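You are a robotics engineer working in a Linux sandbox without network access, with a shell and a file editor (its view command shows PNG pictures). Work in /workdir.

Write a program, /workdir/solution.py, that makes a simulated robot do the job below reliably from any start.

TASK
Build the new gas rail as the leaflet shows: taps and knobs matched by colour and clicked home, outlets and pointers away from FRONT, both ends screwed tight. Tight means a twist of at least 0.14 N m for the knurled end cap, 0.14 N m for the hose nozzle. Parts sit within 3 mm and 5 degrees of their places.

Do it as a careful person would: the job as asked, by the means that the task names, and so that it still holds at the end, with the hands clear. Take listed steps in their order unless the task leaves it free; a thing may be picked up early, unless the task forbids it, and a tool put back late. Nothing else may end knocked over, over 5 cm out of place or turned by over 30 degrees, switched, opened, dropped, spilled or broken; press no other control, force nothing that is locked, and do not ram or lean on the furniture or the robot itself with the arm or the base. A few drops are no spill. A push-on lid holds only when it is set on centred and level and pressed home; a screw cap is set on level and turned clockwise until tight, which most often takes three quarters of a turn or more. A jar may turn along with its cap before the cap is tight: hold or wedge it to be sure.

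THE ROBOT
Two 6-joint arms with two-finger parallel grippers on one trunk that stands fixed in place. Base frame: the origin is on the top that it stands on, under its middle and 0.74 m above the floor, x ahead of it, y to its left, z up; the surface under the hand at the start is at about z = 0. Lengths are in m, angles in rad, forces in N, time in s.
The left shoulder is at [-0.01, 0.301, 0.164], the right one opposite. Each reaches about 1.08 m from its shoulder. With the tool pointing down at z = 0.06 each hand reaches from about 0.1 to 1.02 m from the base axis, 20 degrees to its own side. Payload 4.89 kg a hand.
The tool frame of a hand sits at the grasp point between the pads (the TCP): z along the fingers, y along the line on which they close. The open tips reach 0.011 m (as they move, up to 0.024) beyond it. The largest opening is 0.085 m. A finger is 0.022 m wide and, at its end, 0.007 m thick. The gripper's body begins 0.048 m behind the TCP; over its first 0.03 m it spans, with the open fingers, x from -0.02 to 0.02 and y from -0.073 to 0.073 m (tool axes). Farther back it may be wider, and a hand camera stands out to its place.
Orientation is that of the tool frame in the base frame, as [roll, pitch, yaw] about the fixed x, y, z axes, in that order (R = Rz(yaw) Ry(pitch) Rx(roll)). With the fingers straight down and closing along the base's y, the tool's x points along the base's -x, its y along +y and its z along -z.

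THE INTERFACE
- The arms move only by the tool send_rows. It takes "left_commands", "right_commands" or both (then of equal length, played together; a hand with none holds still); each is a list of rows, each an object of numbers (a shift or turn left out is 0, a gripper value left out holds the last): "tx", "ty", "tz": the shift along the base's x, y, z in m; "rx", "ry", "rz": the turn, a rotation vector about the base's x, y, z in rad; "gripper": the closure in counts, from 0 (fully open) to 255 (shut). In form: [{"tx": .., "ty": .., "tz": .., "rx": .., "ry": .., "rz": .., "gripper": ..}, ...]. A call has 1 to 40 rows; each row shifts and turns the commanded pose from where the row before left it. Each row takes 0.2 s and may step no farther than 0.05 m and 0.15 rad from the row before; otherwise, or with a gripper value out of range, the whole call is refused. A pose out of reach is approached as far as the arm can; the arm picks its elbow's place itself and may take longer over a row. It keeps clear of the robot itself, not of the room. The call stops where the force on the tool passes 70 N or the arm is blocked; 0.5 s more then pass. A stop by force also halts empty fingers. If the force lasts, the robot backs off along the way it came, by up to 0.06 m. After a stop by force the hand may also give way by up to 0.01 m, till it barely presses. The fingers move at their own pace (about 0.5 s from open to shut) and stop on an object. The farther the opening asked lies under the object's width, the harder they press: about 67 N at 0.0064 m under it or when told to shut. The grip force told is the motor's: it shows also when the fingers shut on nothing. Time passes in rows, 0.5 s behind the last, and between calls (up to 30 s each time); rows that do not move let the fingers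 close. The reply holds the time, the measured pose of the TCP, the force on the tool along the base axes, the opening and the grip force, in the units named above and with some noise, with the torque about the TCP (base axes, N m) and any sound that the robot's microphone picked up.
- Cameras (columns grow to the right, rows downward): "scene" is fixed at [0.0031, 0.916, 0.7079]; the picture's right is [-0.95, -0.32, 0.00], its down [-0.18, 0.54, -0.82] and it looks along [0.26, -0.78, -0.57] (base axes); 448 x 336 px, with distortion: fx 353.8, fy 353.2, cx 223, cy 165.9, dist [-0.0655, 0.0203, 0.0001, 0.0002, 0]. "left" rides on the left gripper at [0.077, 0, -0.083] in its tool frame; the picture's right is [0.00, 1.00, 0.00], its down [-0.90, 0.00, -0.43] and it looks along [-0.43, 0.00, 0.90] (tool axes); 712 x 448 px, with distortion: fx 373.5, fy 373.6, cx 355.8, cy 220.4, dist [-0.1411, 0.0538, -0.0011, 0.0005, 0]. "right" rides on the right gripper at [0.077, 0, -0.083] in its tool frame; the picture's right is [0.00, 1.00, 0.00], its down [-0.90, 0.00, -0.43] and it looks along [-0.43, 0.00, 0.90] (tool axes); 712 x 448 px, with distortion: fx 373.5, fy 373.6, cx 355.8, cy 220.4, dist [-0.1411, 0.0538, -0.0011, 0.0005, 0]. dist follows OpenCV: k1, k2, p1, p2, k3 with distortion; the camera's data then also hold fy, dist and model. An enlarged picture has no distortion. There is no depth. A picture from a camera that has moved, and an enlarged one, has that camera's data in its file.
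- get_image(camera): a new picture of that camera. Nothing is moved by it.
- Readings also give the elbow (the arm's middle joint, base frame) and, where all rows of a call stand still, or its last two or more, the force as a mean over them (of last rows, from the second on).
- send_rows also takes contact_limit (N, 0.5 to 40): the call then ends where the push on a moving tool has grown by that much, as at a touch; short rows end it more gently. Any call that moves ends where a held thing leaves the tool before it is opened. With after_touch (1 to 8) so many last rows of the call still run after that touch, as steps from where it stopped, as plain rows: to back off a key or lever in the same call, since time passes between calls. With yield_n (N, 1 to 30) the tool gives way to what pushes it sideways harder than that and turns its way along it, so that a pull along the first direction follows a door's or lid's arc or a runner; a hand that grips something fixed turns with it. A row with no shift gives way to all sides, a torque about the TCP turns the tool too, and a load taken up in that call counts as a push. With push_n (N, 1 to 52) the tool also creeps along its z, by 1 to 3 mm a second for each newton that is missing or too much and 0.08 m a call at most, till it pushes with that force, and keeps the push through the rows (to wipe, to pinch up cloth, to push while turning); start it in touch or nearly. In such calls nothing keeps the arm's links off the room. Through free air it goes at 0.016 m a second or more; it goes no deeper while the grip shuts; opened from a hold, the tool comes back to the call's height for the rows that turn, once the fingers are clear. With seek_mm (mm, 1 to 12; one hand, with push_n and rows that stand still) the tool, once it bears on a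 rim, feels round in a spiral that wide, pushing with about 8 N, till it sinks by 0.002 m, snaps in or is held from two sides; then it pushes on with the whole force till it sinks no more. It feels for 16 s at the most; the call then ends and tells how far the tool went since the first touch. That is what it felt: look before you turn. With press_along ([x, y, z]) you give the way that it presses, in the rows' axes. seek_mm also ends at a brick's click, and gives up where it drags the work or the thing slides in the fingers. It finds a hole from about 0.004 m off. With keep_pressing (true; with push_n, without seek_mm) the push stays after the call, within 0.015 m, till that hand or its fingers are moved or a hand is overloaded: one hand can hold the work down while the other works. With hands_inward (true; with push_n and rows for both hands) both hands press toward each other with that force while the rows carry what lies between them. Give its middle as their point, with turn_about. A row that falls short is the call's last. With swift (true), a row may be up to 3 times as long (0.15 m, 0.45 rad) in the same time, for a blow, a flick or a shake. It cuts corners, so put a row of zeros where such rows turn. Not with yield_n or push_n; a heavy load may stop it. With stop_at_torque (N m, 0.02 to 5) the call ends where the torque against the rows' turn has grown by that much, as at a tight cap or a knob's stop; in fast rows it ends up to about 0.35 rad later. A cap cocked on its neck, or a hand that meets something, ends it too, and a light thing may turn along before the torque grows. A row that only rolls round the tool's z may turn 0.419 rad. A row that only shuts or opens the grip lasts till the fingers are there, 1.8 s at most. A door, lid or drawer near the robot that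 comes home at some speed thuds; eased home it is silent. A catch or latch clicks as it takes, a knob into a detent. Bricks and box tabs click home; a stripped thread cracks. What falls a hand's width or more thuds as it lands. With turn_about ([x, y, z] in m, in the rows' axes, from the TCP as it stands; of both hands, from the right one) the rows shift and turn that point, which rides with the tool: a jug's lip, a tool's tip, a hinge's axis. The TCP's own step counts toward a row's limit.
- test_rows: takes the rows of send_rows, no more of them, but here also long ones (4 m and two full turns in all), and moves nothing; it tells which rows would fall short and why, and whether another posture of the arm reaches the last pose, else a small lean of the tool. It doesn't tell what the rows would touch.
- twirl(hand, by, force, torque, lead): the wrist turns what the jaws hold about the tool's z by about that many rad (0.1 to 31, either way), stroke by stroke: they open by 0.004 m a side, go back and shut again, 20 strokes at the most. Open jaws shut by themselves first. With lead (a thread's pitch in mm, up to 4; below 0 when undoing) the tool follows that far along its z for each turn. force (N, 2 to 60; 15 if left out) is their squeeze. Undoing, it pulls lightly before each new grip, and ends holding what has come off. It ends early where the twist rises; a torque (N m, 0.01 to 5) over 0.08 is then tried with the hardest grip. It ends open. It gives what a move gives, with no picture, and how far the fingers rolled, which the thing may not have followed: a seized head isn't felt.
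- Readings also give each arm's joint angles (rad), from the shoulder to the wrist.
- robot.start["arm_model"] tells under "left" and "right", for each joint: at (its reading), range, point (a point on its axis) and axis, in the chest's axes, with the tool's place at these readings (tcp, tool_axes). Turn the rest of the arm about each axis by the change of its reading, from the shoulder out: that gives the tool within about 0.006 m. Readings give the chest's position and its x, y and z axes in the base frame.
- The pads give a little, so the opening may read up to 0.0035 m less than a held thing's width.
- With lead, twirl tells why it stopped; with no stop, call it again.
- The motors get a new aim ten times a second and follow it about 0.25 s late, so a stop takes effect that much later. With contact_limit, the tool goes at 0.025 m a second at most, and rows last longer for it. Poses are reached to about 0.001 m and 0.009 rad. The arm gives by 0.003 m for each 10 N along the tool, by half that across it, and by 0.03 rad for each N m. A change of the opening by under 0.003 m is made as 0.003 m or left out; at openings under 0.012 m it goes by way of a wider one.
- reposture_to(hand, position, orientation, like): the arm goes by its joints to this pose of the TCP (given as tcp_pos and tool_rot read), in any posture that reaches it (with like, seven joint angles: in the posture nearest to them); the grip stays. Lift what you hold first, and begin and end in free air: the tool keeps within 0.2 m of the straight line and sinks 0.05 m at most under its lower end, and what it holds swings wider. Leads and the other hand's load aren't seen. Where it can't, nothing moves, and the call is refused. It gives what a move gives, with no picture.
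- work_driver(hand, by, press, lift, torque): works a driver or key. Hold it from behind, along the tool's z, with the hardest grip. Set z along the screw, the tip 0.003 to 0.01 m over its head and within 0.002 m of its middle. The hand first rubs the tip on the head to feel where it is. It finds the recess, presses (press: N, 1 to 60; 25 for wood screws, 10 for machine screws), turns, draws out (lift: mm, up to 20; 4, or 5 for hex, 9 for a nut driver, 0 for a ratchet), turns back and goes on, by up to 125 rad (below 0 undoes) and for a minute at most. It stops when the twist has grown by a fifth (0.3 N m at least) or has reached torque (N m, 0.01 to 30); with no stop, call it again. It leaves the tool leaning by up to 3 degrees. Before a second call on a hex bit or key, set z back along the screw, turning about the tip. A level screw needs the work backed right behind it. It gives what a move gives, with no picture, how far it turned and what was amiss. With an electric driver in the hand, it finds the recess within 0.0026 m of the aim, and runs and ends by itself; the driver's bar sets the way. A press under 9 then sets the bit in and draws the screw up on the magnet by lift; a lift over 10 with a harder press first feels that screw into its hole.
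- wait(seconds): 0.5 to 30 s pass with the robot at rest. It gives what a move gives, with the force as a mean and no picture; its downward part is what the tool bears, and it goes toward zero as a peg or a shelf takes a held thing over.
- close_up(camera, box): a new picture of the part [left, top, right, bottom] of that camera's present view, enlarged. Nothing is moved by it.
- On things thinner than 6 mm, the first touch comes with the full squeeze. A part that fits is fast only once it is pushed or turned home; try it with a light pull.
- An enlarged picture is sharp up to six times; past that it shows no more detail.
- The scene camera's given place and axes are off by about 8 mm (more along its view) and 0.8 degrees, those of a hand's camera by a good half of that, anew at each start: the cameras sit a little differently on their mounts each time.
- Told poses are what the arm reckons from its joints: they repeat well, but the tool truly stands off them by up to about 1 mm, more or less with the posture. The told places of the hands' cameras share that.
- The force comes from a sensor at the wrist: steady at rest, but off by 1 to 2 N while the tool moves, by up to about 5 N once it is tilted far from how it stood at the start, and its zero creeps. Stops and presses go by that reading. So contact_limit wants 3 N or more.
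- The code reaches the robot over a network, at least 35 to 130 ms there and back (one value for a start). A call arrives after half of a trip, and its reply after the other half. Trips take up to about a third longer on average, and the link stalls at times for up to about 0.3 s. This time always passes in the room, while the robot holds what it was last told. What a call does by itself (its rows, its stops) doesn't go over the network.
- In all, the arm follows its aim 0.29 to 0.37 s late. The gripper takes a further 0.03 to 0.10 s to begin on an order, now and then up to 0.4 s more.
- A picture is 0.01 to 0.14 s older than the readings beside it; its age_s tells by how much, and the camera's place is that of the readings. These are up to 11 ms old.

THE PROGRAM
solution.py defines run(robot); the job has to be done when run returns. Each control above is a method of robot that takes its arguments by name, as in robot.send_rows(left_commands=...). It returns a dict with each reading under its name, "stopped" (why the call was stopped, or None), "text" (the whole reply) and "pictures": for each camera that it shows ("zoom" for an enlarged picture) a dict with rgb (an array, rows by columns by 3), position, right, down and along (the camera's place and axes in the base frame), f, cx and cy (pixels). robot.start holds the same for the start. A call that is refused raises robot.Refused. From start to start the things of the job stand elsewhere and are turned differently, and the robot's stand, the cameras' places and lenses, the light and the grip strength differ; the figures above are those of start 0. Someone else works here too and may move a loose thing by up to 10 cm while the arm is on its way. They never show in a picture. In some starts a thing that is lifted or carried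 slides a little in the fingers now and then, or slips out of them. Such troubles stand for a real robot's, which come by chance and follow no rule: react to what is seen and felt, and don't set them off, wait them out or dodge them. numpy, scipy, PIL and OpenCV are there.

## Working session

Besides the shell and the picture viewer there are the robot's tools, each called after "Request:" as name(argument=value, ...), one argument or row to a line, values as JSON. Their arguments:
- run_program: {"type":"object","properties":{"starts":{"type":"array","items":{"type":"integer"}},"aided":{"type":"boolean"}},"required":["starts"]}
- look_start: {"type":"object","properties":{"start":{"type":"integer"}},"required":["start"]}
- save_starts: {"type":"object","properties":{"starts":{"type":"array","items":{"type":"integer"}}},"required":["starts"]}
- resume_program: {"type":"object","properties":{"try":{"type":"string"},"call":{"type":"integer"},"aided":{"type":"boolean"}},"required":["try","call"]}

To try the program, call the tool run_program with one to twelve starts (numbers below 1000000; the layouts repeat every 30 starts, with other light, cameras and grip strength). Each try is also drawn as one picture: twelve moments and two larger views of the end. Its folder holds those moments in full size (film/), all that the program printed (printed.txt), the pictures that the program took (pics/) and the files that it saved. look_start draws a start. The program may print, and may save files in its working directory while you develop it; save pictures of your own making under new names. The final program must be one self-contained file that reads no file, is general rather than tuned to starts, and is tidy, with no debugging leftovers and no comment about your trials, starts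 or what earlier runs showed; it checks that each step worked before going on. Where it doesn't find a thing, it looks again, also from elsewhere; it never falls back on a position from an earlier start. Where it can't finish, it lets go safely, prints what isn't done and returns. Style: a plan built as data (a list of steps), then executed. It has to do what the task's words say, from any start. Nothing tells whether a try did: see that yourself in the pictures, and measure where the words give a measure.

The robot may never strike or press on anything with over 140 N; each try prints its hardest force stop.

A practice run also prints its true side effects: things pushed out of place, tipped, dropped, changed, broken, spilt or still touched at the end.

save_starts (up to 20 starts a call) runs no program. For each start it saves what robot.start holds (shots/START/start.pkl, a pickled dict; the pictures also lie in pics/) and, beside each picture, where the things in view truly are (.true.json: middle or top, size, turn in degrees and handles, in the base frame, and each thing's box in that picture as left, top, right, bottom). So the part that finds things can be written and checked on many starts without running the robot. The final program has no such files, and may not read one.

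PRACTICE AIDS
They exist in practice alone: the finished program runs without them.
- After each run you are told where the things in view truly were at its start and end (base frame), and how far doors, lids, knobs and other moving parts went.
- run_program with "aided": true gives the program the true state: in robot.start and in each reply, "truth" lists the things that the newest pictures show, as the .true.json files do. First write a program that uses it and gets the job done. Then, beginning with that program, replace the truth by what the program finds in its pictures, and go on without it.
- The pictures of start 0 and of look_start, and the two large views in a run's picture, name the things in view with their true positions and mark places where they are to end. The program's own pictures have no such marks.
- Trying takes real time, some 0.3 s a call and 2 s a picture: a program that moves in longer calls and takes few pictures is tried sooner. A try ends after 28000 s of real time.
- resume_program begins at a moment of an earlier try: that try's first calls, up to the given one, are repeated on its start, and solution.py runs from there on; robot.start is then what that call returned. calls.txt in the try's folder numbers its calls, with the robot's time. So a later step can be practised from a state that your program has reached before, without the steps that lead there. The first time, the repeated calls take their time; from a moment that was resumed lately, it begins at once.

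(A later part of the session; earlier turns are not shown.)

```bash
cd /workdir && cat src/p4_arms.py src/p5_grips.py
```

```text
# ---------------------------------------------------------------- arms

DOWN = np.diag([-1.0, 1, -1])
OPEN = 0.0852
GIVE = np.array([0.15, 0.15, 0.3]) * MM    # how far the arm gives for each newton
STILL = np.zeros((1, 6))


class Setback(Exception):
    """Something did not go as planned; the step may be tried again."""


def step_between(before, after):
    return np.r_[after[:3, 3] - before[:3, 3], turn_between(before, after)]


def divided(step, longest=0.045, widest=0.14):
    count = int(max(norm(step[:3]) / longest, norm(step[3:]) / widest)) + 1
    return np.tile(step / count, (count, 1))


class Arm:
    """One arm with its gripper and camera."""

    def __init__(self, robot, side):
        self.robot, self.side, self.reading = robot, side, robot.start
        model = robot.start['arm_model'][side]
        chest = frame(robot.start['chest position'], np.transpose(robot.start['chest axes']))
        axes, pivots, self.zero, self.limits = (np.array(model[key])[norm(model['axis'], axis=1) > 0.5]
                                                for key in ('axis', 'point', 'at', 'range'))
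        self.axes, self.pivots = unit(axes @ chest[:3, :3].T), apply(chest, pivots)
        self.tool = chest @ frame(model['tcp'], Rotation.from_matrix(np.transpose(model['tool_axes'])).as_matrix())
        self.base = self.pivots[0] * [1, 1, 0]
        self.camera = Camera()
        self.finder = View(robot.start['pictures'][side], self.camera)
        self.eye = inv(self.pose) @ self.finder.told
        self.load = None    # the held thing, in the tool's frame
        self.clicked = False

    def read(self, name):
        return np.array(self.reading[f'{self.side}_{name}'], float)

    @property
    def pose(self):
        return frame(self.read('tcp_pos'), Rotation.from_euler('xyz', self.read('tool_rot')).as_matrix())

    @property
    def opening(self):
        return float(self.read('gripper_width'))

    @property
    def gripping(self):
        return self.read('finger_force') > 5

    @property
    def force(self):
        return self.read('ft_force')

    @property
    def roll(self):
        return self.read('joint angles')[-1]

    def links(self, joints):
        """For a stack of joint angles, how each link has moved from the model's posture."""
        moves = [np.eye(4)]
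        for pivot, axis, change in zip(self.pivots, self.axes, (joints - self.zero).T):
            rotation = turn(np.outer(change, axis))
            moves.append(moves[-1] @ frame(pivot - rotation @ pivot, rotation))
        return np.stack(moves[1:], 1)

    def joint_places(self, links):
        return np.einsum('njab,jb->nja', links[..., :3, :3], self.pivots) + links[..., :3, 3]

    def solve(self, poses):
        """Joint angles for a stack of tool poses, and how far each posture keeps from the joints' ends."""
        def bearing(pose):
            wrist = pose[..., :3, 3] - 0.24 * pose[..., :3, 2] - self.base
            return np.arctan2(wrist[..., 1], wrist[..., 0])

        joints = np.tile(self.zero, (len(poses), 1))
        joints[:, 0] += (bearing(poses) - bearing(self.tool)) * self.axes[0, 2]
        for _ in range(14):
            links = self.links(joints)
            tools = links[:, -1] @ self.tool
            axes = np.einsum('njab,jb->nja', links[..., :3, :3], self.axes)
            error = np.c_[poses[:, :3, 3] - tools[:, :3, 3], 0.3 * (poses[:, :3, 2] - tools[:, :3, 2])]
            slopes = np.dstack([np.cross(axes, tools[:, None, :3, 3] - self.joint_places(links)),
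                                0.3 * np.cross(axes, tools[:, None, :3, 2])])[:, :5]
            change = np.linalg.solve(slopes @ slopes.swapaxes(1, 2) + 1e-4 * np.eye(5), slopes @ error[..., None])[..., 0]
            joints[:, :5] += change / np.maximum(1, abs(change).max(1, keepdims=True) / 0.4)
        now, wanted = tools[:, :3, 0], poses[:, :3, 0]
        roll = joints[:, 5] + np.arctan2((np.cross(now, wanted) * axes[:, 5]).sum(1), (now * wanted).sum(1))
        joints[:, 5] = (roll + np.pi) % (2 * np.pi) - np.pi
        leeway = np.c_[joints - self.limits[:, 0], self.limits[:, 1] - joints, joints[:, 2] - 0.2, np.sin(joints[:, 4]) - 0.1]
        return joints, np.where(norm(error, axis=1) < 2 * MM, leeway.min(1), -1)

    def balls(self, joints, opening, load=None):
        """Centres and radii of balls round the hand, what it holds, the wrist and the forearm."""
        links, hand = self.links(joints), hand_balls(opening)
        if load:
            hand = np.vstack([hand, np.pad(apply(load.pose, load.kind.shape.points[::7]), ((0, 0), (0, 1)))])
        elbow, forearm, wrist = self.joint_places(links).swapaxes(0, 1)[2:5]
        arm = np.stack([wrist, forearm, 0.7 * forearm + 0.3 * elbow], 1)
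        return np.hstack([apply(links[:, -1] @ self.tool, hand[:, :3]), arm]), np.r_[hand[:, 3], 0.065, 0.065, 0.055]

    def rows(self, steps):
        return {f'{self.side}_commands': [dict(zip(('tx', 'ty', 'tz', 'rx', 'ry', 'rz'), map(float, step))) for step in steps]}

    def allows(self, poses):
        """Whether the robot finds the way through these poses clear of itself."""
        steps = [step_between(*pair) for pair in zip([self.pose, *poses], poses)]
        return 'short' not in self.robot.test_rows(**self.rows(steps))['text']

    def send(self, steps, opening=None, **limits):
        """Runs the steps; returns why they were stopped, if they were."""
        for first in range(0, len(steps), 40):
            rows = self.rows(steps[first:first + 40])
            if opening is not None and not self.load:
                rows[f'{self.side}_commands'][0]['gripper'] = round(255 * (1 - float(np.clip(opening / OPEN, 0, 1))))
            self.reading = self.robot.send_rows(**rows, **limits)
            self.clicked |= 'snap' in str(self.reading.get('heard'))
            if self.load and self.opening < self.load.kind.width - 0.006:
                name, self.load = self.load.kind.name, None
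                raise Setback(f'the {name} slipped out of the fingers')
            if self.reading['stopped']:
                return self.reading['stopped']
        return None

    def follow(self, *legs, opening=None):
        """Moves through free air along legs of poses, with a pause after each leg."""
        steps, here = [], self.pose
        for leg in legs:
            for pose in leg:
                steps.append(divided(step_between(here, pose)))
                here = pose
            steps.append(STILL)
        stop = self.send(np.vstack(steps), opening)
        if stop or norm(step_between(self.pose, here) / np.repeat([0.005, 0.04], 3)) > 1:
            raise Setback(f'the {self.side} hand did not get to its place ({stop})')

    def move(self, pose, opening=None):
        self.follow([pose], opening=opening)

    def rise(self, by):
        self.move(shifted(self.pose, by * Z))

    def lower(self, by, pace=0.002):
        """Goes down until it touches something; returns how far it went."""
        start = self.pose[2, 3]
        self.send(divided(np.r_[-by * Z, 0, 0, 0], pace), contact_limit=6)
        return start - self.pose[2, 3]

    def give_way(self, idle, push=0):
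        """Moves so that the tool bears no side force and presses down with about so many newtons."""
        self.send([np.r_[(self.force - idle - push * Z) * GIVE, 0, 0, 0]])

    def grip(self, opening):
        self.send(STILL, opening)

    def let_go(self, opening):
        self.load = None
        self.grip(opening)

    def overhead(self, position, heading=0):
        """The tool's pose that makes its camera look straight down from a position."""
        rotation = turn(heading * DEG * Z) @ DOWN @ align(self.eye[:3, 2], Z)
        return frame(position - rotation @ self.eye[:3, 3], rotation)

    def picture(self, point=None, half=0.04):
        """A view by the hand's camera, enlarged round a point if one is given."""
        if point is None:
            return View(self.robot.get_image(camera=self.side)['pictures'][self.side], self.camera)
        finder = self.finder
        finder.told = self.pose @ self.eye
        size = finder.size * np.clip(2 * half / MM * finder.scale(point) / finder.size[1], 1 / 6, 1)
        corner = np.clip(finder.pixels(point) - size / 2, 0, finder.size - size)
        box = [int(edge) for edge in np.r_[corner, corner + size]]
        return View(self.robot.close_up(camera=self.side, box=box)['pictures']['zoom'], self.camera)


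# ---------------------------------------------------------------- grips

LOOK_FROM = 0.09    # the height above a grip from which the hand looks at it
FAN = np.vstack([ring(np.cos(a * DEG), np.sin(a * DEG), count=count)[:-1] / MM
                 for a, count in ((0, 24), (30, 12), (60, 8), (90, 1))])


class Obstacles:
    """Convex solids, each taken to reach down to the table: what clears them can also be lifted straight off."""

    def __init__(self, solids, heading):
        self.fan = np.float32(FAN @ heading.T)
        self.extents = np.float32([(solid @ self.fan.T).max(0) for solid in solids])

    def room(self, centres, radii, margin):
        """For each set of balls: below 0 if it comes within the margin, 1 if it has ample room at its sides."""
        ample = np.float32(0.0003 + 0.008 * norm(FAN[:, :2], axis=1))
        reach = np.float32(centres) @ self.fan.T - np.float32(radii + margin)[:, None]
        result, nearest = np.ones(len(centres)), reach.min(0)
        for extent in self.extents:
            near = ((nearest - extent) / ample).max(1) < 1
            if near.any():
                result = np.minimum(result, ((reach[:, near] - extent) / ample).max(2).min(1))
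        return result


@dataclass(eq=False)
class Grip:
    """A way to take a thing."""
    arm: Arm
    tool: np.ndarray
    load: Thing    # the thing in the tool's frame
    opening: float
    cost: float
    goals: np.ndarray = None    # the poses to which the thing is to be brought


def slant(hold):
    """The angle between a held part's axis and the fingers."""
    return np.arccos(np.clip(-hold[..., 2, 2], -1, 1))


def holds(thing):
    """Ways to close the fingers on a thing: the tool's poses, the thing's poses in the tool, and costs."""
    kind, axis = thing.kind, thing.pose[:3, 2]
    if not kind.round:
        faces = [thing.pose]
    elif abs(axis[2]) > 0.98:
        faces = list(thing.pose @ spins(24)[:12])
    else:
        level = unit(np.cross(Z, axis))
        faces = [frame(thing.pose[:3, 3], np.c_[np.cross(level, axis), level, axis])]
    if kind is SWITCH:
        faces += [face @ frame(2 * kind.shape.middle, turn(np.pi * Y)) for face in faces]
    tip = finger_reach(kind.width)
    face, side, lean, offset, depth = np.array(list(product(
        range(len(faces)), (1, -1), np.arange(-60, 61, 10), (-8, -4, 0, 4, 8), np.arange(1, 18, 1.5)))).T
    poses = np.array(faces)[face.astype(int)]
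    closing = poses[:, :3, 1] * side[:, None]
    down = unit(np.cross(np.cross(Z, closing), closing))
    rotation = turn(closing * (lean * DEG)[:, None]) @ np.dstack([np.cross(closing, down), closing, down])
    tools = frame(apply(poses, kind.patch).mean(1), rotation) @ frame(np.outer(offset * MM, X) + np.outer(depth * MM - tip, Z))
    held = inv(tools) @ poses
    x, _, z = np.moveaxis(apply(held, kind.patch), -1, 0)
    covered = (ramp(abs(x), 0.0115, 0.009) * ramp(z, tip, tip - MM)).mean(1)
    lowest = apply(inv(held), np.array([[-0.011, 0, tip], [0.011, 0, tip]]))[..., 2].min(1)
    camera_low = 0.2 * (lean < -15) + 0.8 * (held[:, 0, 2] < -0.25)
    cost = 2.5 * (1 - covered) + (offset / 12) ** 2 + (lean / 70) ** 2 + (slant(held) / (55 * DEG)) ** 2 + camera_low
    good = (covered > 0.4) & ((lowest > kind.patch[:, 2].min() - 0.2 * MM) | (slant(held) > 75 * DEG))
    return tools[good], held[good], cost[good]


def strain(arm, tools, opening, obstacles):
    """The cost of each of these tool poses for the arm; infinite where it can't go there from above."""
    (joints, leeway), (_, leeway_above) = arm.solve(tools), arm.solve(shifted(tools, LOOK_FROM * Z))
    leeway = np.minimum(leeway, leeway_above)
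    room = obstacles.room(*arm.balls(joints, opening), 2.5 * MM)
    cost = 1 - room + 0.5 * ramp(leeway, 0.5, 0.1) + 0.04 * abs(joints[:, 5] - arm.roll)
    return np.where((room > 0) & (leeway > 0.1), cost, np.inf)


def grips(arms, thing, obstacles, preferred):
    """Grips that clear the obstacles, roughly best first, one for each arm and direction."""
    tools, held, costs = holds(thing)
    order, given = np.argsort(costs), set()
    for first in range(0, len(order), 300):
        batch, found = order[first:first + 300], []
        for arm, (gap, risk) in product(arms, ((0.016, 0), (0.008, 0.4))):
            opening = thing.kind.width + gap
            total = costs[batch] + strain(arm, tools[batch], opening, obstacles) + risk + 0.5 * (arm is not preferred)
            found += [Grip(arm, tools[i], Thing(thing.kind, held[i]), opening, cost)
                      for i, cost in zip(batch, total) if cost < np.inf]
        for grip in sorted(found, key=lambda grip: grip.cost):
            direction = grip.arm.side, *grip.tool[:3, :3].round(2).flat, *grip.load.pose[:3, 2].round(2)
            if direction not in given:
                given.add(direction)
                yield grip
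```

```bash
cd /workdir && cat src/p6_job.py src/p7_plan.py
```

```text
# ---------------------------------------------------------------- the job

SEARCH_SPOTS = [(0.43, 0.03), (0.43, -0.12), (0.43, 0.18), (0.33, 0.03), (0.52, 0.03)]    # in the base frame
SURVEY_SPOTS = dict(right=[(0.05, -0.22), (-0.08, -0.2)], left=[(0.05, 0.27), (0.06, 0)])    # on the board
FURTHER_SPOTS = dict(right=[(0.1, -0.35), (0.1, -0.08), (-0.05, -0.33), (-0.1, -0.05)], left=[(0.1, 0.4), (-0.06, 0.15), (0.1, 0.12)])
RELEASE_GAP = 0.012
TIGHT = 0.2    # N m, well over the 0.14 that is asked


class Job:
    """The robot at the bench, and what it knows of the work."""

    def __init__(self, robot):
        self.arms = {side: Arm(robot, side) for side in ('left', 'right')}
        self.arm = None      # the arm at work; the other one is parked
        self.rail = self.board = None
        self.loose = []      # the parts that have been seen lying about
        self.filled = []     # the seats that have their part
        self.fastened = []
        self.taken = None    # the grip by which the held part was taken

    # ------------------------------------------------------------ moving about

    def built(self, but=None):
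        return [(seat.kind.shape, seat.pose(self.rail)) for seat in self.filled if seat is not but]

    def obstacles(self, but=None):
        posts = [arm.base + lathe((78, 0), (78, 235)) for arm in self.arms.values()] + [lathe((65, 0), (65, 900))]
        if self.board is None:
            return Obstacles(posts + [block((-900, -900, 0), (900, 900, 150))], np.eye(3))
        things = [(BOARD, self.board), (RAIL, self.rail), *self.built(but)]
        things += [(thing.kind.shape, thing.pose) for thing in self.loose if thing is not but]
        solids = [apply(pose, solid) for shape, pose in things for solid in shape.solids]
        return Obstacles(posts + solids + [apply(self.board, solid) for solid in SURROUNDINGS], self.board[:3, :3])

    def route(self, goal, opening):
        """The lowest clear way to a pose: straight up, across, and straight down. None if there is none."""
        arm, obstacles = self.arm, self.obstacles()
        for height in np.arange(0.06, 0.45, 0.02):
            ends = np.array([shifted(pose, max(0, height - pose[2, 3]) * Z) for pose in (arm.pose, goal)])
            joints, leeway = arm.solve(ends)
            length = max(norm(ends[1, :3, 3] - ends[0, :3, 3]) / 0.04, abs(joints[1] - joints[0]).max() / 0.11)
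            path = np.linspace(*joints, 3 * min(int(length) + 1, 34) + 1)
            if leeway.min() > 0 and obstacles.room(*arm.balls(path, opening, arm.load), 0.012).min() > 0:
                return [ends[0], *(arm.links(path[3:-1:3])[:, -1] @ arm.tool if len(path) > 4 else []), ends[1], goal]
        return None

    def travel(self, goal, opening=None, then=()):
        """Goes to a pose if there is a way there, and on to the poses that are to follow; says whether it did."""
        arm = self.arm
        poses = self.route(goal, max(arm.opening, opening or 0))
        if poses is None or not arm.allows([*poses, *then]):
            return False
        if poses[0][2, 3] > arm.pose[2, 3] + 0.002:
            arm.move(poses[0])
        arm.follow(poses[1:-1], poses[-1:], opening=opening)
        return True

    def go_above(self, tools, height, opening=None, but=None):
        """Goes to a height over the best of these tool poses; returns that pose."""
        costs = strain(self.arm, tools, opening or self.arm.opening + RELEASE_GAP, self.obstacles(but))
        for i in np.argsort(costs)[:12]:
            if costs[i] < np.inf and self.travel(shifted(tools[i], height * Z), opening, [tools[i]]):
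                return tools[i]
        raise Setback(f'the {self.arm.side} hand has no clear way')

    def park(self, arm):
        place = frame(arm.base * [1, 0.7, 0] + [0.24, 0, 0.62], DOWN)
        if norm(arm.pose[:3, 3] - place[:3, 3]) > 0.02:
            self.arm = arm
            if not self.travel(place, OPEN):
                raise Setback(f'the {arm.side} arm cannot be parked')

    def use(self, arm):
        for other in self.arms.values():
            if other is not arm:
                self.park(other)
        self.arm = arm
        return arm

    # ------------------------------------------------------------ looking

    def look(self, point=None, half=0.04, but=None):
        """A view that knows what stands in its way: the hand, its load, the rail and the parts on it."""
        arm = self.arm
        view = arm.picture(point, half)
        view.screens = [(hand_shape(arm.opening), arm.pose), *self.built(but)]
        if self.rail is not None and but is not RAIL:
            view.screens.append((RAIL, self.rail))
        if arm.load and but is not arm.load:
            view.screens.append((arm.load.kind.shape, arm.pose @ arm.load.pose))
        return view

    def find_rail(self):
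        for x, y in SEARCH_SPOTS:
            if self.travel(self.arm.overhead(np.array([x, y, 0.47])), None if self.arm.load else OPEN):
                view = self.look(but=RAIL)
                merit, pose = max((fit_rail(view, guess, 20) for guess in rail_guesses(view)), key=itemgetter(0), default=(0, None))
                if merit > 0.35:
                    self.rail = pose
                    return view
        raise Setback('the rail is not to be seen')

    def set_up(self, side):
        """Finds the rail and the board, and calibrates this hand's camera on them."""
        arm = self.use(self.arms[side])
        views = [self.find_rail()]
        views[0].screens.append((RAIL, self.rail))
        balance_colours(views[0], self.rail)
        views[0].screens.pop()
        self.board = self.rail
        for heading, y in ((70, 0.06), (0, 0), (-70, -0.06)):
            if self.travel(self.rail @ frame([0, y, 0.22], turn(heading * DEG * Z) @ DOWN)):
                views.append(self.look(but=RAIL))
        self.rail, misfit = calibrate(views, self.rail)
        if len(views) < 4 or misfit > 1:
            arm.camera.mount = np.zeros(6)
            raise Setback(f'the {side} camera could not be calibrated')
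        views[0].screens.append((RAIL, self.rail))
        self.board = refine(views[:1], BOARD, slide(views[0], BOARD, self.rail, 20, 2.5)[1], [9, 9, .1, .1, .1, 2], (5, 4, 3, 2, 2))

    def check_rail(self):
        """Measures the rail anew from where the hand is: it stands loose and may have shifted."""
        merit, pose = fit_rail(self.look(but=RAIL), self.rail)
        if merit < 0.3:
            self.find_rail()
            raise Setback('the rail was not where it had been')
        self.rail = pose

    def levels(self, point):
        """The heights of the surfaces on which a part near this point may rest."""
        around, heights = point + 0.016 * np.array([X, Y, -X, -Y]), np.zeros(4)
        for pose, solid in ((self.board, BOARD.solids[0]), (self.board, BOARD.solids[1]), (self.rail, RAIL.solids[0])):
            heights[(abs(apply(inv(pose), around) - solid.mean(0)) < np.ptp(solid, axis=0) / 2)[:, :2].all(1)] = solid[:, 2].max()
        return set(heights)

    def identify(self, point, kinds):
        """Takes a close look at a point; notes and returns the part that lies there, if any."""
        view = self.look(point, 0.05)
        thing = max((recognise(view, kind, view.pixels(point), self.levels(point)) for kind in kinds), key=lambda thing: thing.score)
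        if thing.score < 0.22:
            return None
        twins = [other for other in self.loose if norm(other.middle - thing.middle) < 0.02]
        if any(other.score > thing.score for other in twins):
            return None
        self.loose = [other for other in self.loose if other not in twins] + [thing]
        return thing

    def scan(self, spot):
        """Looks down from over a spot of the board, and brings the list of loose parts up to date."""
        if not self.travel(self.arm.overhead(apply(self.board, np.r_[spot, 0.42])), OPEN):
            return
        view = self.look()
        found = blobs(view)

        def at(thing, pixel):
            return norm(view.pixels(thing.middle) - pixel) < 25 * view.scale(thing.middle)

        self.loose = [thing for thing in self.loose
                      if not view.clear(thing.middle[None])[0] or any(at(thing, pixel) for pixel, _ in found)]
        for pixel, shares in found:
            point = view.ground(pixel, 0.022)[0]
            x, y, _ = apply(inv(self.board), point)
            on_bench = x < 0.175 and -0.41 < y < 0.475 and point[0] > 0.02 and view.clear(point[None])[0]
            if on_bench and suspects(shares) and not any(at(thing, pixel) and thing.score > 0.4 for thing in self.loose):
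                self.identify(point, suspects(shares))

    def survey(self, side):
        self.use(self.arms[side])
        for spot in SURVEY_SPOTS[side]:
            self.scan(spot)

    def find(self, kind):
        """A loose part of this kind; looks round the bench for it if none is known."""
        sides = sorted(self.arms, key=lambda side: self.arms[side] is not self.arm)
        spots = [(side, spot) for table in (SURVEY_SPOTS, FURTHER_SPOTS) for side in sides for spot in table[side]]
        while not any(thing.kind is kind for thing in self.loose):
            if not spots:
                raise Setback(f'no {kind.name} is to be seen')
            side, spot = spots.pop(0)
            self.use(self.arms[side])
            self.scan(spot)
        return max((thing for thing in self.loose if thing.kind is kind), key=lambda thing: thing.score)

    def look_again(self, thing):
        self.loose.remove(thing)
        seen = self.identify(thing.middle, [kind for kind in KINDS if kind.family == thing.kind.family])
        if seen is None or seen.kind is not thing.kind:
            raise Setback(f'the {thing.kind.name} is not where it was seen')
        return seen

    def check_load(self):
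        """Measures how the part lies in the fingers: it can only shift along the pads and pitch between them."""
        arm, load = self.arm, self.arm.load
        shape, axes = load.kind.shape, arm.pose[:3, :3]
        expected, middle = arm.pose @ load.pose, apply(arm.pose, load.middle)
        view = self.look(middle, 0.042, but=load)
        guesses = [nudged(expected, middle, np.array([x, 0, z, 0, pitch, 0]), axes)
                   for x, z, pitch in product((-4, -2, 0, 2, 4), (-2, 0, 2, 4, 6, 8), (-16, -8, 0, 8, 16))]
        guesses.sort(key=lambda pose: agreement(view, shape, pose, 0.7)[0])
        merit, pose = polish(view, shape, [expected] + guesses[-4:], [2, 0.4, 2, 0.4, 4, 0.4], axes)
        if merit < 0.2:
            raise Setback(f'the {load.kind.name} is not seen in the fingers')
        load.pose = inv(arm.pose) @ pose

    # ------------------------------------------------------------ taking and putting

    def seat_poses(self, seat):
        return seat.pose(self.rail) @ spins(24 if seat.kind.round else 1)

    def spare_poses(self, thing):
        """Where a part that cannot go straight to its seat may be set down: upright, or else lying handily."""
        others = [other.middle for other in self.loose if other is not thing]
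        spots = [self.board @ frame([-0.1, y, 0.012]) for y in (0, 0.06, -0.06, 0.12, -0.12)]
        spot = max(spots, key=lambda spot: min([0.1] + [norm(spot[:3, 3] - other) for other in others]))
        shape = thing.kind.shape
        standing = [spot @ spins(24)] if shape.points[:, 2].min() >= 0 else []
        lying = np.array([turn(side * np.pi / 2 * Z) @ turn(side * np.pi / 2 * Y) for side in (1, -1)])
        return standing + [spot @ frame(-(shape.points @ lying[:, 2].T).min(0)[:, None] * Z, lying)]

    def choose(self, thing, seat):
        """The best grip by which the part can get to its seat, or else to a better place."""
        obstacles = self.obstacles(but=thing)
        for goals in [self.seat_poses(seat), *self.spare_poses(thing)]:
            refusals = 0
            for grip in grips(self.arms.values(), thing, obstacles, self.arm):
                ends = goals @ inv(grip.load.pose)
                ends = ends[ends[:, 2, 2] < -np.cos(66 * DEG)]
                if len(ends) and strain(grip.arm, ends, thing.kind.width + RELEASE_GAP, obstacles).min() < np.inf:
                    self.use(grip.arm)
                    poses = self.route(shifted(grip.tool, LOOK_FROM * Z), grip.opening)
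                    if poses and grip.arm.allows([*poses, grip.tool]):
                        grip.goals = goals
                        return grip
                    refusals += 1
                    if refusals > 40:
                        break
        raise Setback(f'there is no way to take the {thing.kind.name}')

    def take(self, seat):
        """Picks up a part for this seat."""
        thing = self.find(seat.kind)
        grip = self.choose(thing, seat)
        for _ in range(3):
            self.travel(shifted(grip.tool, LOOK_FROM * Z), grip.opening)
            thing = self.look_again(thing)
            grip = self.choose(thing, seat)
            if norm(grip.arm.pose[:2, 3] - grip.tool[:2, 3]) < 0.025:
                break
        arm = grip.arm
        if not self.travel(shifted(grip.tool, 0.035 * Z), grip.opening):
            raise Setback(f'there is no way to the {thing.kind.name}')
        self.loose.remove(thing)
        self.descend(grip.tool)
        arm.grip(0)
        if abs(arm.opening + 0.0005 - thing.kind.width) > 0.003:
            raise Setback(f'the fingers did not close on the {thing.kind.name}')
        arm.load, self.taken = grip.load, grip

    def descend(self, tool):
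        """Lowers the open hand to a pose below it."""
        arm, idle = self.arm, self.arm.force
        for _ in range(3):
            arm.lower(arm.pose[2, 3] - tool[2, 3], 0.005)
            if arm.pose[2, 3] < tool[2, 3] + 0.0015:
                return
            if norm(arm.force - idle) > 3:
                break
        raise Setback('the fingers met something on their way down')

    def set_down(self, tools):
        arm, kind = self.arm, self.arm.load.kind
        part = self.go_above(shifted(tools, 0.001 * Z), 0.02) @ arm.load.pose
        idle = arm.force
        arm.lower(0.024)
        arm.give_way(idle)
        arm.let_go(kind.width + RELEASE_GAP)
        self.loose.append(Thing(kind, part, 0.3))

    def insert(self, seat):
        """Brings the held part over its seat, lines it up by sight and lowers it in."""
        arm, kind = self.arm, seat.kind
        depth = kind.entry - kind.home
        self.go_above(self.seat_poses(seat) @ inv(arm.load.pose), depth + 0.02)
        for _ in range(3):
            self.check_rail()
            self.check_load()
            tool = min(self.seat_poses(seat) @ inv(arm.load.pose), key=lambda pose: norm(turn_between(arm.pose, pose)))

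            def height():
                return arm.pose[2, 3] - tool[2, 3]

            for above in (0.008, 0.003):
                arm.move(shifted(tool, (depth + above) * Z))
            idle, arm.clicked = arm.force, False
            arm.lower(height() - kind.proud + 0.001)
            if height() > depth - 0.005:
                arm.send(np.repeat(STILL, 3, 0), push_n=8, seek_mm=4, press_along=[0, 0, -1])
            for _ in range(3):
                arm.give_way(idle, 1)
                if height() < kind.proud + 0.0025:
                    arm.load = None
                    self.filled.append(seat)
                    return
                if height() < depth - 0.005:
                    arm.lower(height() - kind.proud + 0.001)
            arm.rise(depth + 0.02 - height())
        raise Setback(f'the {kind.name} does not go onto its seat')

    def put_on(self, seat):
        for _ in range(4):
            if seat in self.filled:
                return
            if not self.arm.load:
                self.take(seat)
            if norm(self.taken.goals[0] - seat.pose(self.rail)) < 0.05:
                self.insert(seat)
            else:
                self.set_down(self.taken.goals @ inv(self.arm.load.pose))
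        raise Setback(f'the {seat.kind.name} cannot be turned upright')

    # ------------------------------------------------------------ fastening

    def top_grips(self, seat, proud):
        """The poses in which the hand holds a seated part from straight above."""
        height = proud + seat.kind.patch[:, 2].min() + finger_reach(seat.kind.width) + 0.0025
        return seat.pose(self.rail) @ spins(24 if seat.kind.round else 2) @ frame(height * Z, DOWN)

    def examine(self, seat):
        """Lets go, looks at a seated part from above, and returns how far it stands proud of its home."""
        arm, kind = self.arm, seat.kind
        if arm.gripping:
            arm.let_go(kind.width + RELEASE_GAP)
        self.go_above(self.top_grips(seat, 0), 0.06, kind.width + RELEASE_GAP, but=seat)
        self.check_rail()
        home = seat.pose(self.rail)
        view = self.look(apply(home, kind.shape.middle), 0.042, but=seat)
        merit, pose = polish(view, kind.shape, [shifted(home, z * MM * Z) for z in (0, 2.5, 5, 10)], [0.5, 0.5, 3, 2, 2, 6])
        if merit < 0.2:
            self.filled.remove(seat)
            self.fastened = [other for other in self.fastened if other is not seat]
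            raise Setback(f'the {kind.name} is not on its seat')
        error = angle(pose[:3, 2], Z) if kind.round else norm(turn_between(home, pose))
        if error > 5 * DEG:
            raise Setback(f'the {kind.name} sits askew')
        return pose[2, 3] - home[2, 3]

    def regrip(self, seat):
        """Puts the open fingers round a seated part, from straight above."""
        proud = np.clip(self.examine(seat), 0, seat.kind.proud)
        tool = min(self.top_grips(seat, proud), key=lambda pose: norm(turn_between(self.arm.pose, pose)))
        self.arm.move(shifted(tool, 0.03 * Z))
        self.descend(tool)
        self.arm.move(tool)

    def click(self, seat):
        """Presses a seated part straight down, harder and harder, until it clicks."""
        arm = self.arm
        if seat in self.fastened:
            return
        if not arm.clicked and (not arm.gripping or angle(arm.pose[:3, 2], -Z) > 15 * DEG):
            self.regrip(seat)
            arm.grip(0)
        idle = arm.force
        for _ in range(20):
            push = arm.force[2] - idle[2]
            if arm.clicked or push > 60:
                break
            arm.give_way(idle, push + 6)
        for _ in range(2):
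            arm.give_way(idle)
        if not arm.clicked:
            raise Setback(f'the {seat.kind.name} does not click home')
        self.fastened.append(seat)

    def screw(self, seat):
        """Turns a seated part clockwise, stroke by stroke, until it resists; then tightens it with the hardest grip."""
        arm, width = self.arm, seat.kind.width
        if seat in self.fastened:
            return
        self.regrip(seat)
        lowest = self.top_grips(seat, 0)[0, 2, 3] - 0.001
        sense = np.sign(arm.axes[-1, 2])

        def twist(by, pace, sink=0, **limits):
            steps = divided(np.r_[0, 0, 0, -by * arm.pose[:3, 2]], widest=pace)
            return arm.send(np.vstack([np.r_[-sink * Z, 0, 0, 0], steps]), **limits)

        def wind_back():
            arm.grip(width + 0.009)
            twist(2.8 - sense * arm.roll, 0.41)

        for _ in range(7):
            wind_back()
            arm.grip(width - 0.0015)
            if not twist(-5.6, 0.41, np.clip(arm.pose[2, 3] - lowest, 0, 0.0012), stop_at_torque=0.1):
                continue
            if sense * arm.roll < -1.5:
                wind_back()
            arm.grip(0)
            idle = arm.read('ft_torque')[2]
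            twist(-1.2, 0.1, stop_at_torque=TIGHT)
            if abs(arm.read('ft_torque')[2]) > 0.9 * TIGHT:
                self.fastened.append(seat)
                return
        raise Setback(f'the {seat.kind.name} does not get tight')

    def inspect(self, seat):
        if abs(self.examine(seat)) > 0.003:
            self.fastened = [other for other in self.fastened if other is not seat]
            raise Setback(f'the {seat.kind.name} is not home')

    # ------------------------------------------------------------ setbacks

    def let_go_safely(self):
        """Puts a held part back where it came from, and opens the hand."""
        arm = self.arm
        if arm.load:
            self.set_down(self.taken.tool[None])
        elif arm.gripping:
            arm.let_go(arm.opening + RELEASE_GAP)

    def recover(self):
        self.let_go_safely()
        if self.board is not None:
            x, y, _ = apply(inv(self.board), self.arm.pose[:3, 3])
            self.scan((np.clip(x + 0.05, -0.08, 0.08), np.clip(y, -0.3, 0.3)))

    def stand_clear(self, _=None):
        self.let_go_safely()
        for arm in self.arms.values():
            self.park(arm)


# ---------------------------------------------------------------- the plan

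@dataclass
class Step:
    title: str
    subject: object
    actions: tuple


SCREWED = Job.put_on, Job.screw, Job.inspect
CLICKED = Job.put_on, Job.click, Job.inspect
PLAN = [
    *(Step(f'look over the bench with the {side} hand', side, (Job.set_up, Job.survey)) for side in ('right', 'left')),
    Step('screw on the hose nozzle', Seat(NOZZLE, STUD_Y['nozzle']), SCREWED),
    Step('screw on the end cap', Seat(CAP, STUD_Y['cap']), SCREWED),
    *(Step(f'click in the {colour} tap', Seat(TAPS[colour], y), CLICKED) for colour, y in SOCKET_Y.items()),
    *(Step(f'set a switch on the {colour} tap', Seat(SWITCH, y), (Job.put_on, Job.inspect)) for colour, y in SOCKET_Y.items()),
    *(Step(f'click on the {colour} knob', Seat(KNOBS[colour], y), CLICKED) for colour, y in SOCKET_Y.items()),
]
ATTEMPTS = 7


def attempt(robot, job, actions, *subject):
    """Does the actions in turn; says whether they all went through."""
    try:
        for action in actions:
            action(job, *subject)
    except (Setback, robot.Refused) as setback:
        print(f'Setback: {setback}')
        return False
    return True


def carry_out(robot, job, step):
    for _ in range(ATTEMPTS):
        if attempt(robot, job, step.actions, step.subject):
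            return True
        attempt(robot, job, [Job.recover])
    return False


def run(robot):
    job, left_to_do = Job(robot), list(PLAN)
    while left_to_do and carry_out(robot, job, left_to_do[0]):
        left_to_do.pop(0)
    attempt(robot, job, [Job.stand_clear])
    print('Not done: ' + '; '.join(step.title for step in left_to_do) if left_to_do else 'The gas rail is built.')
```

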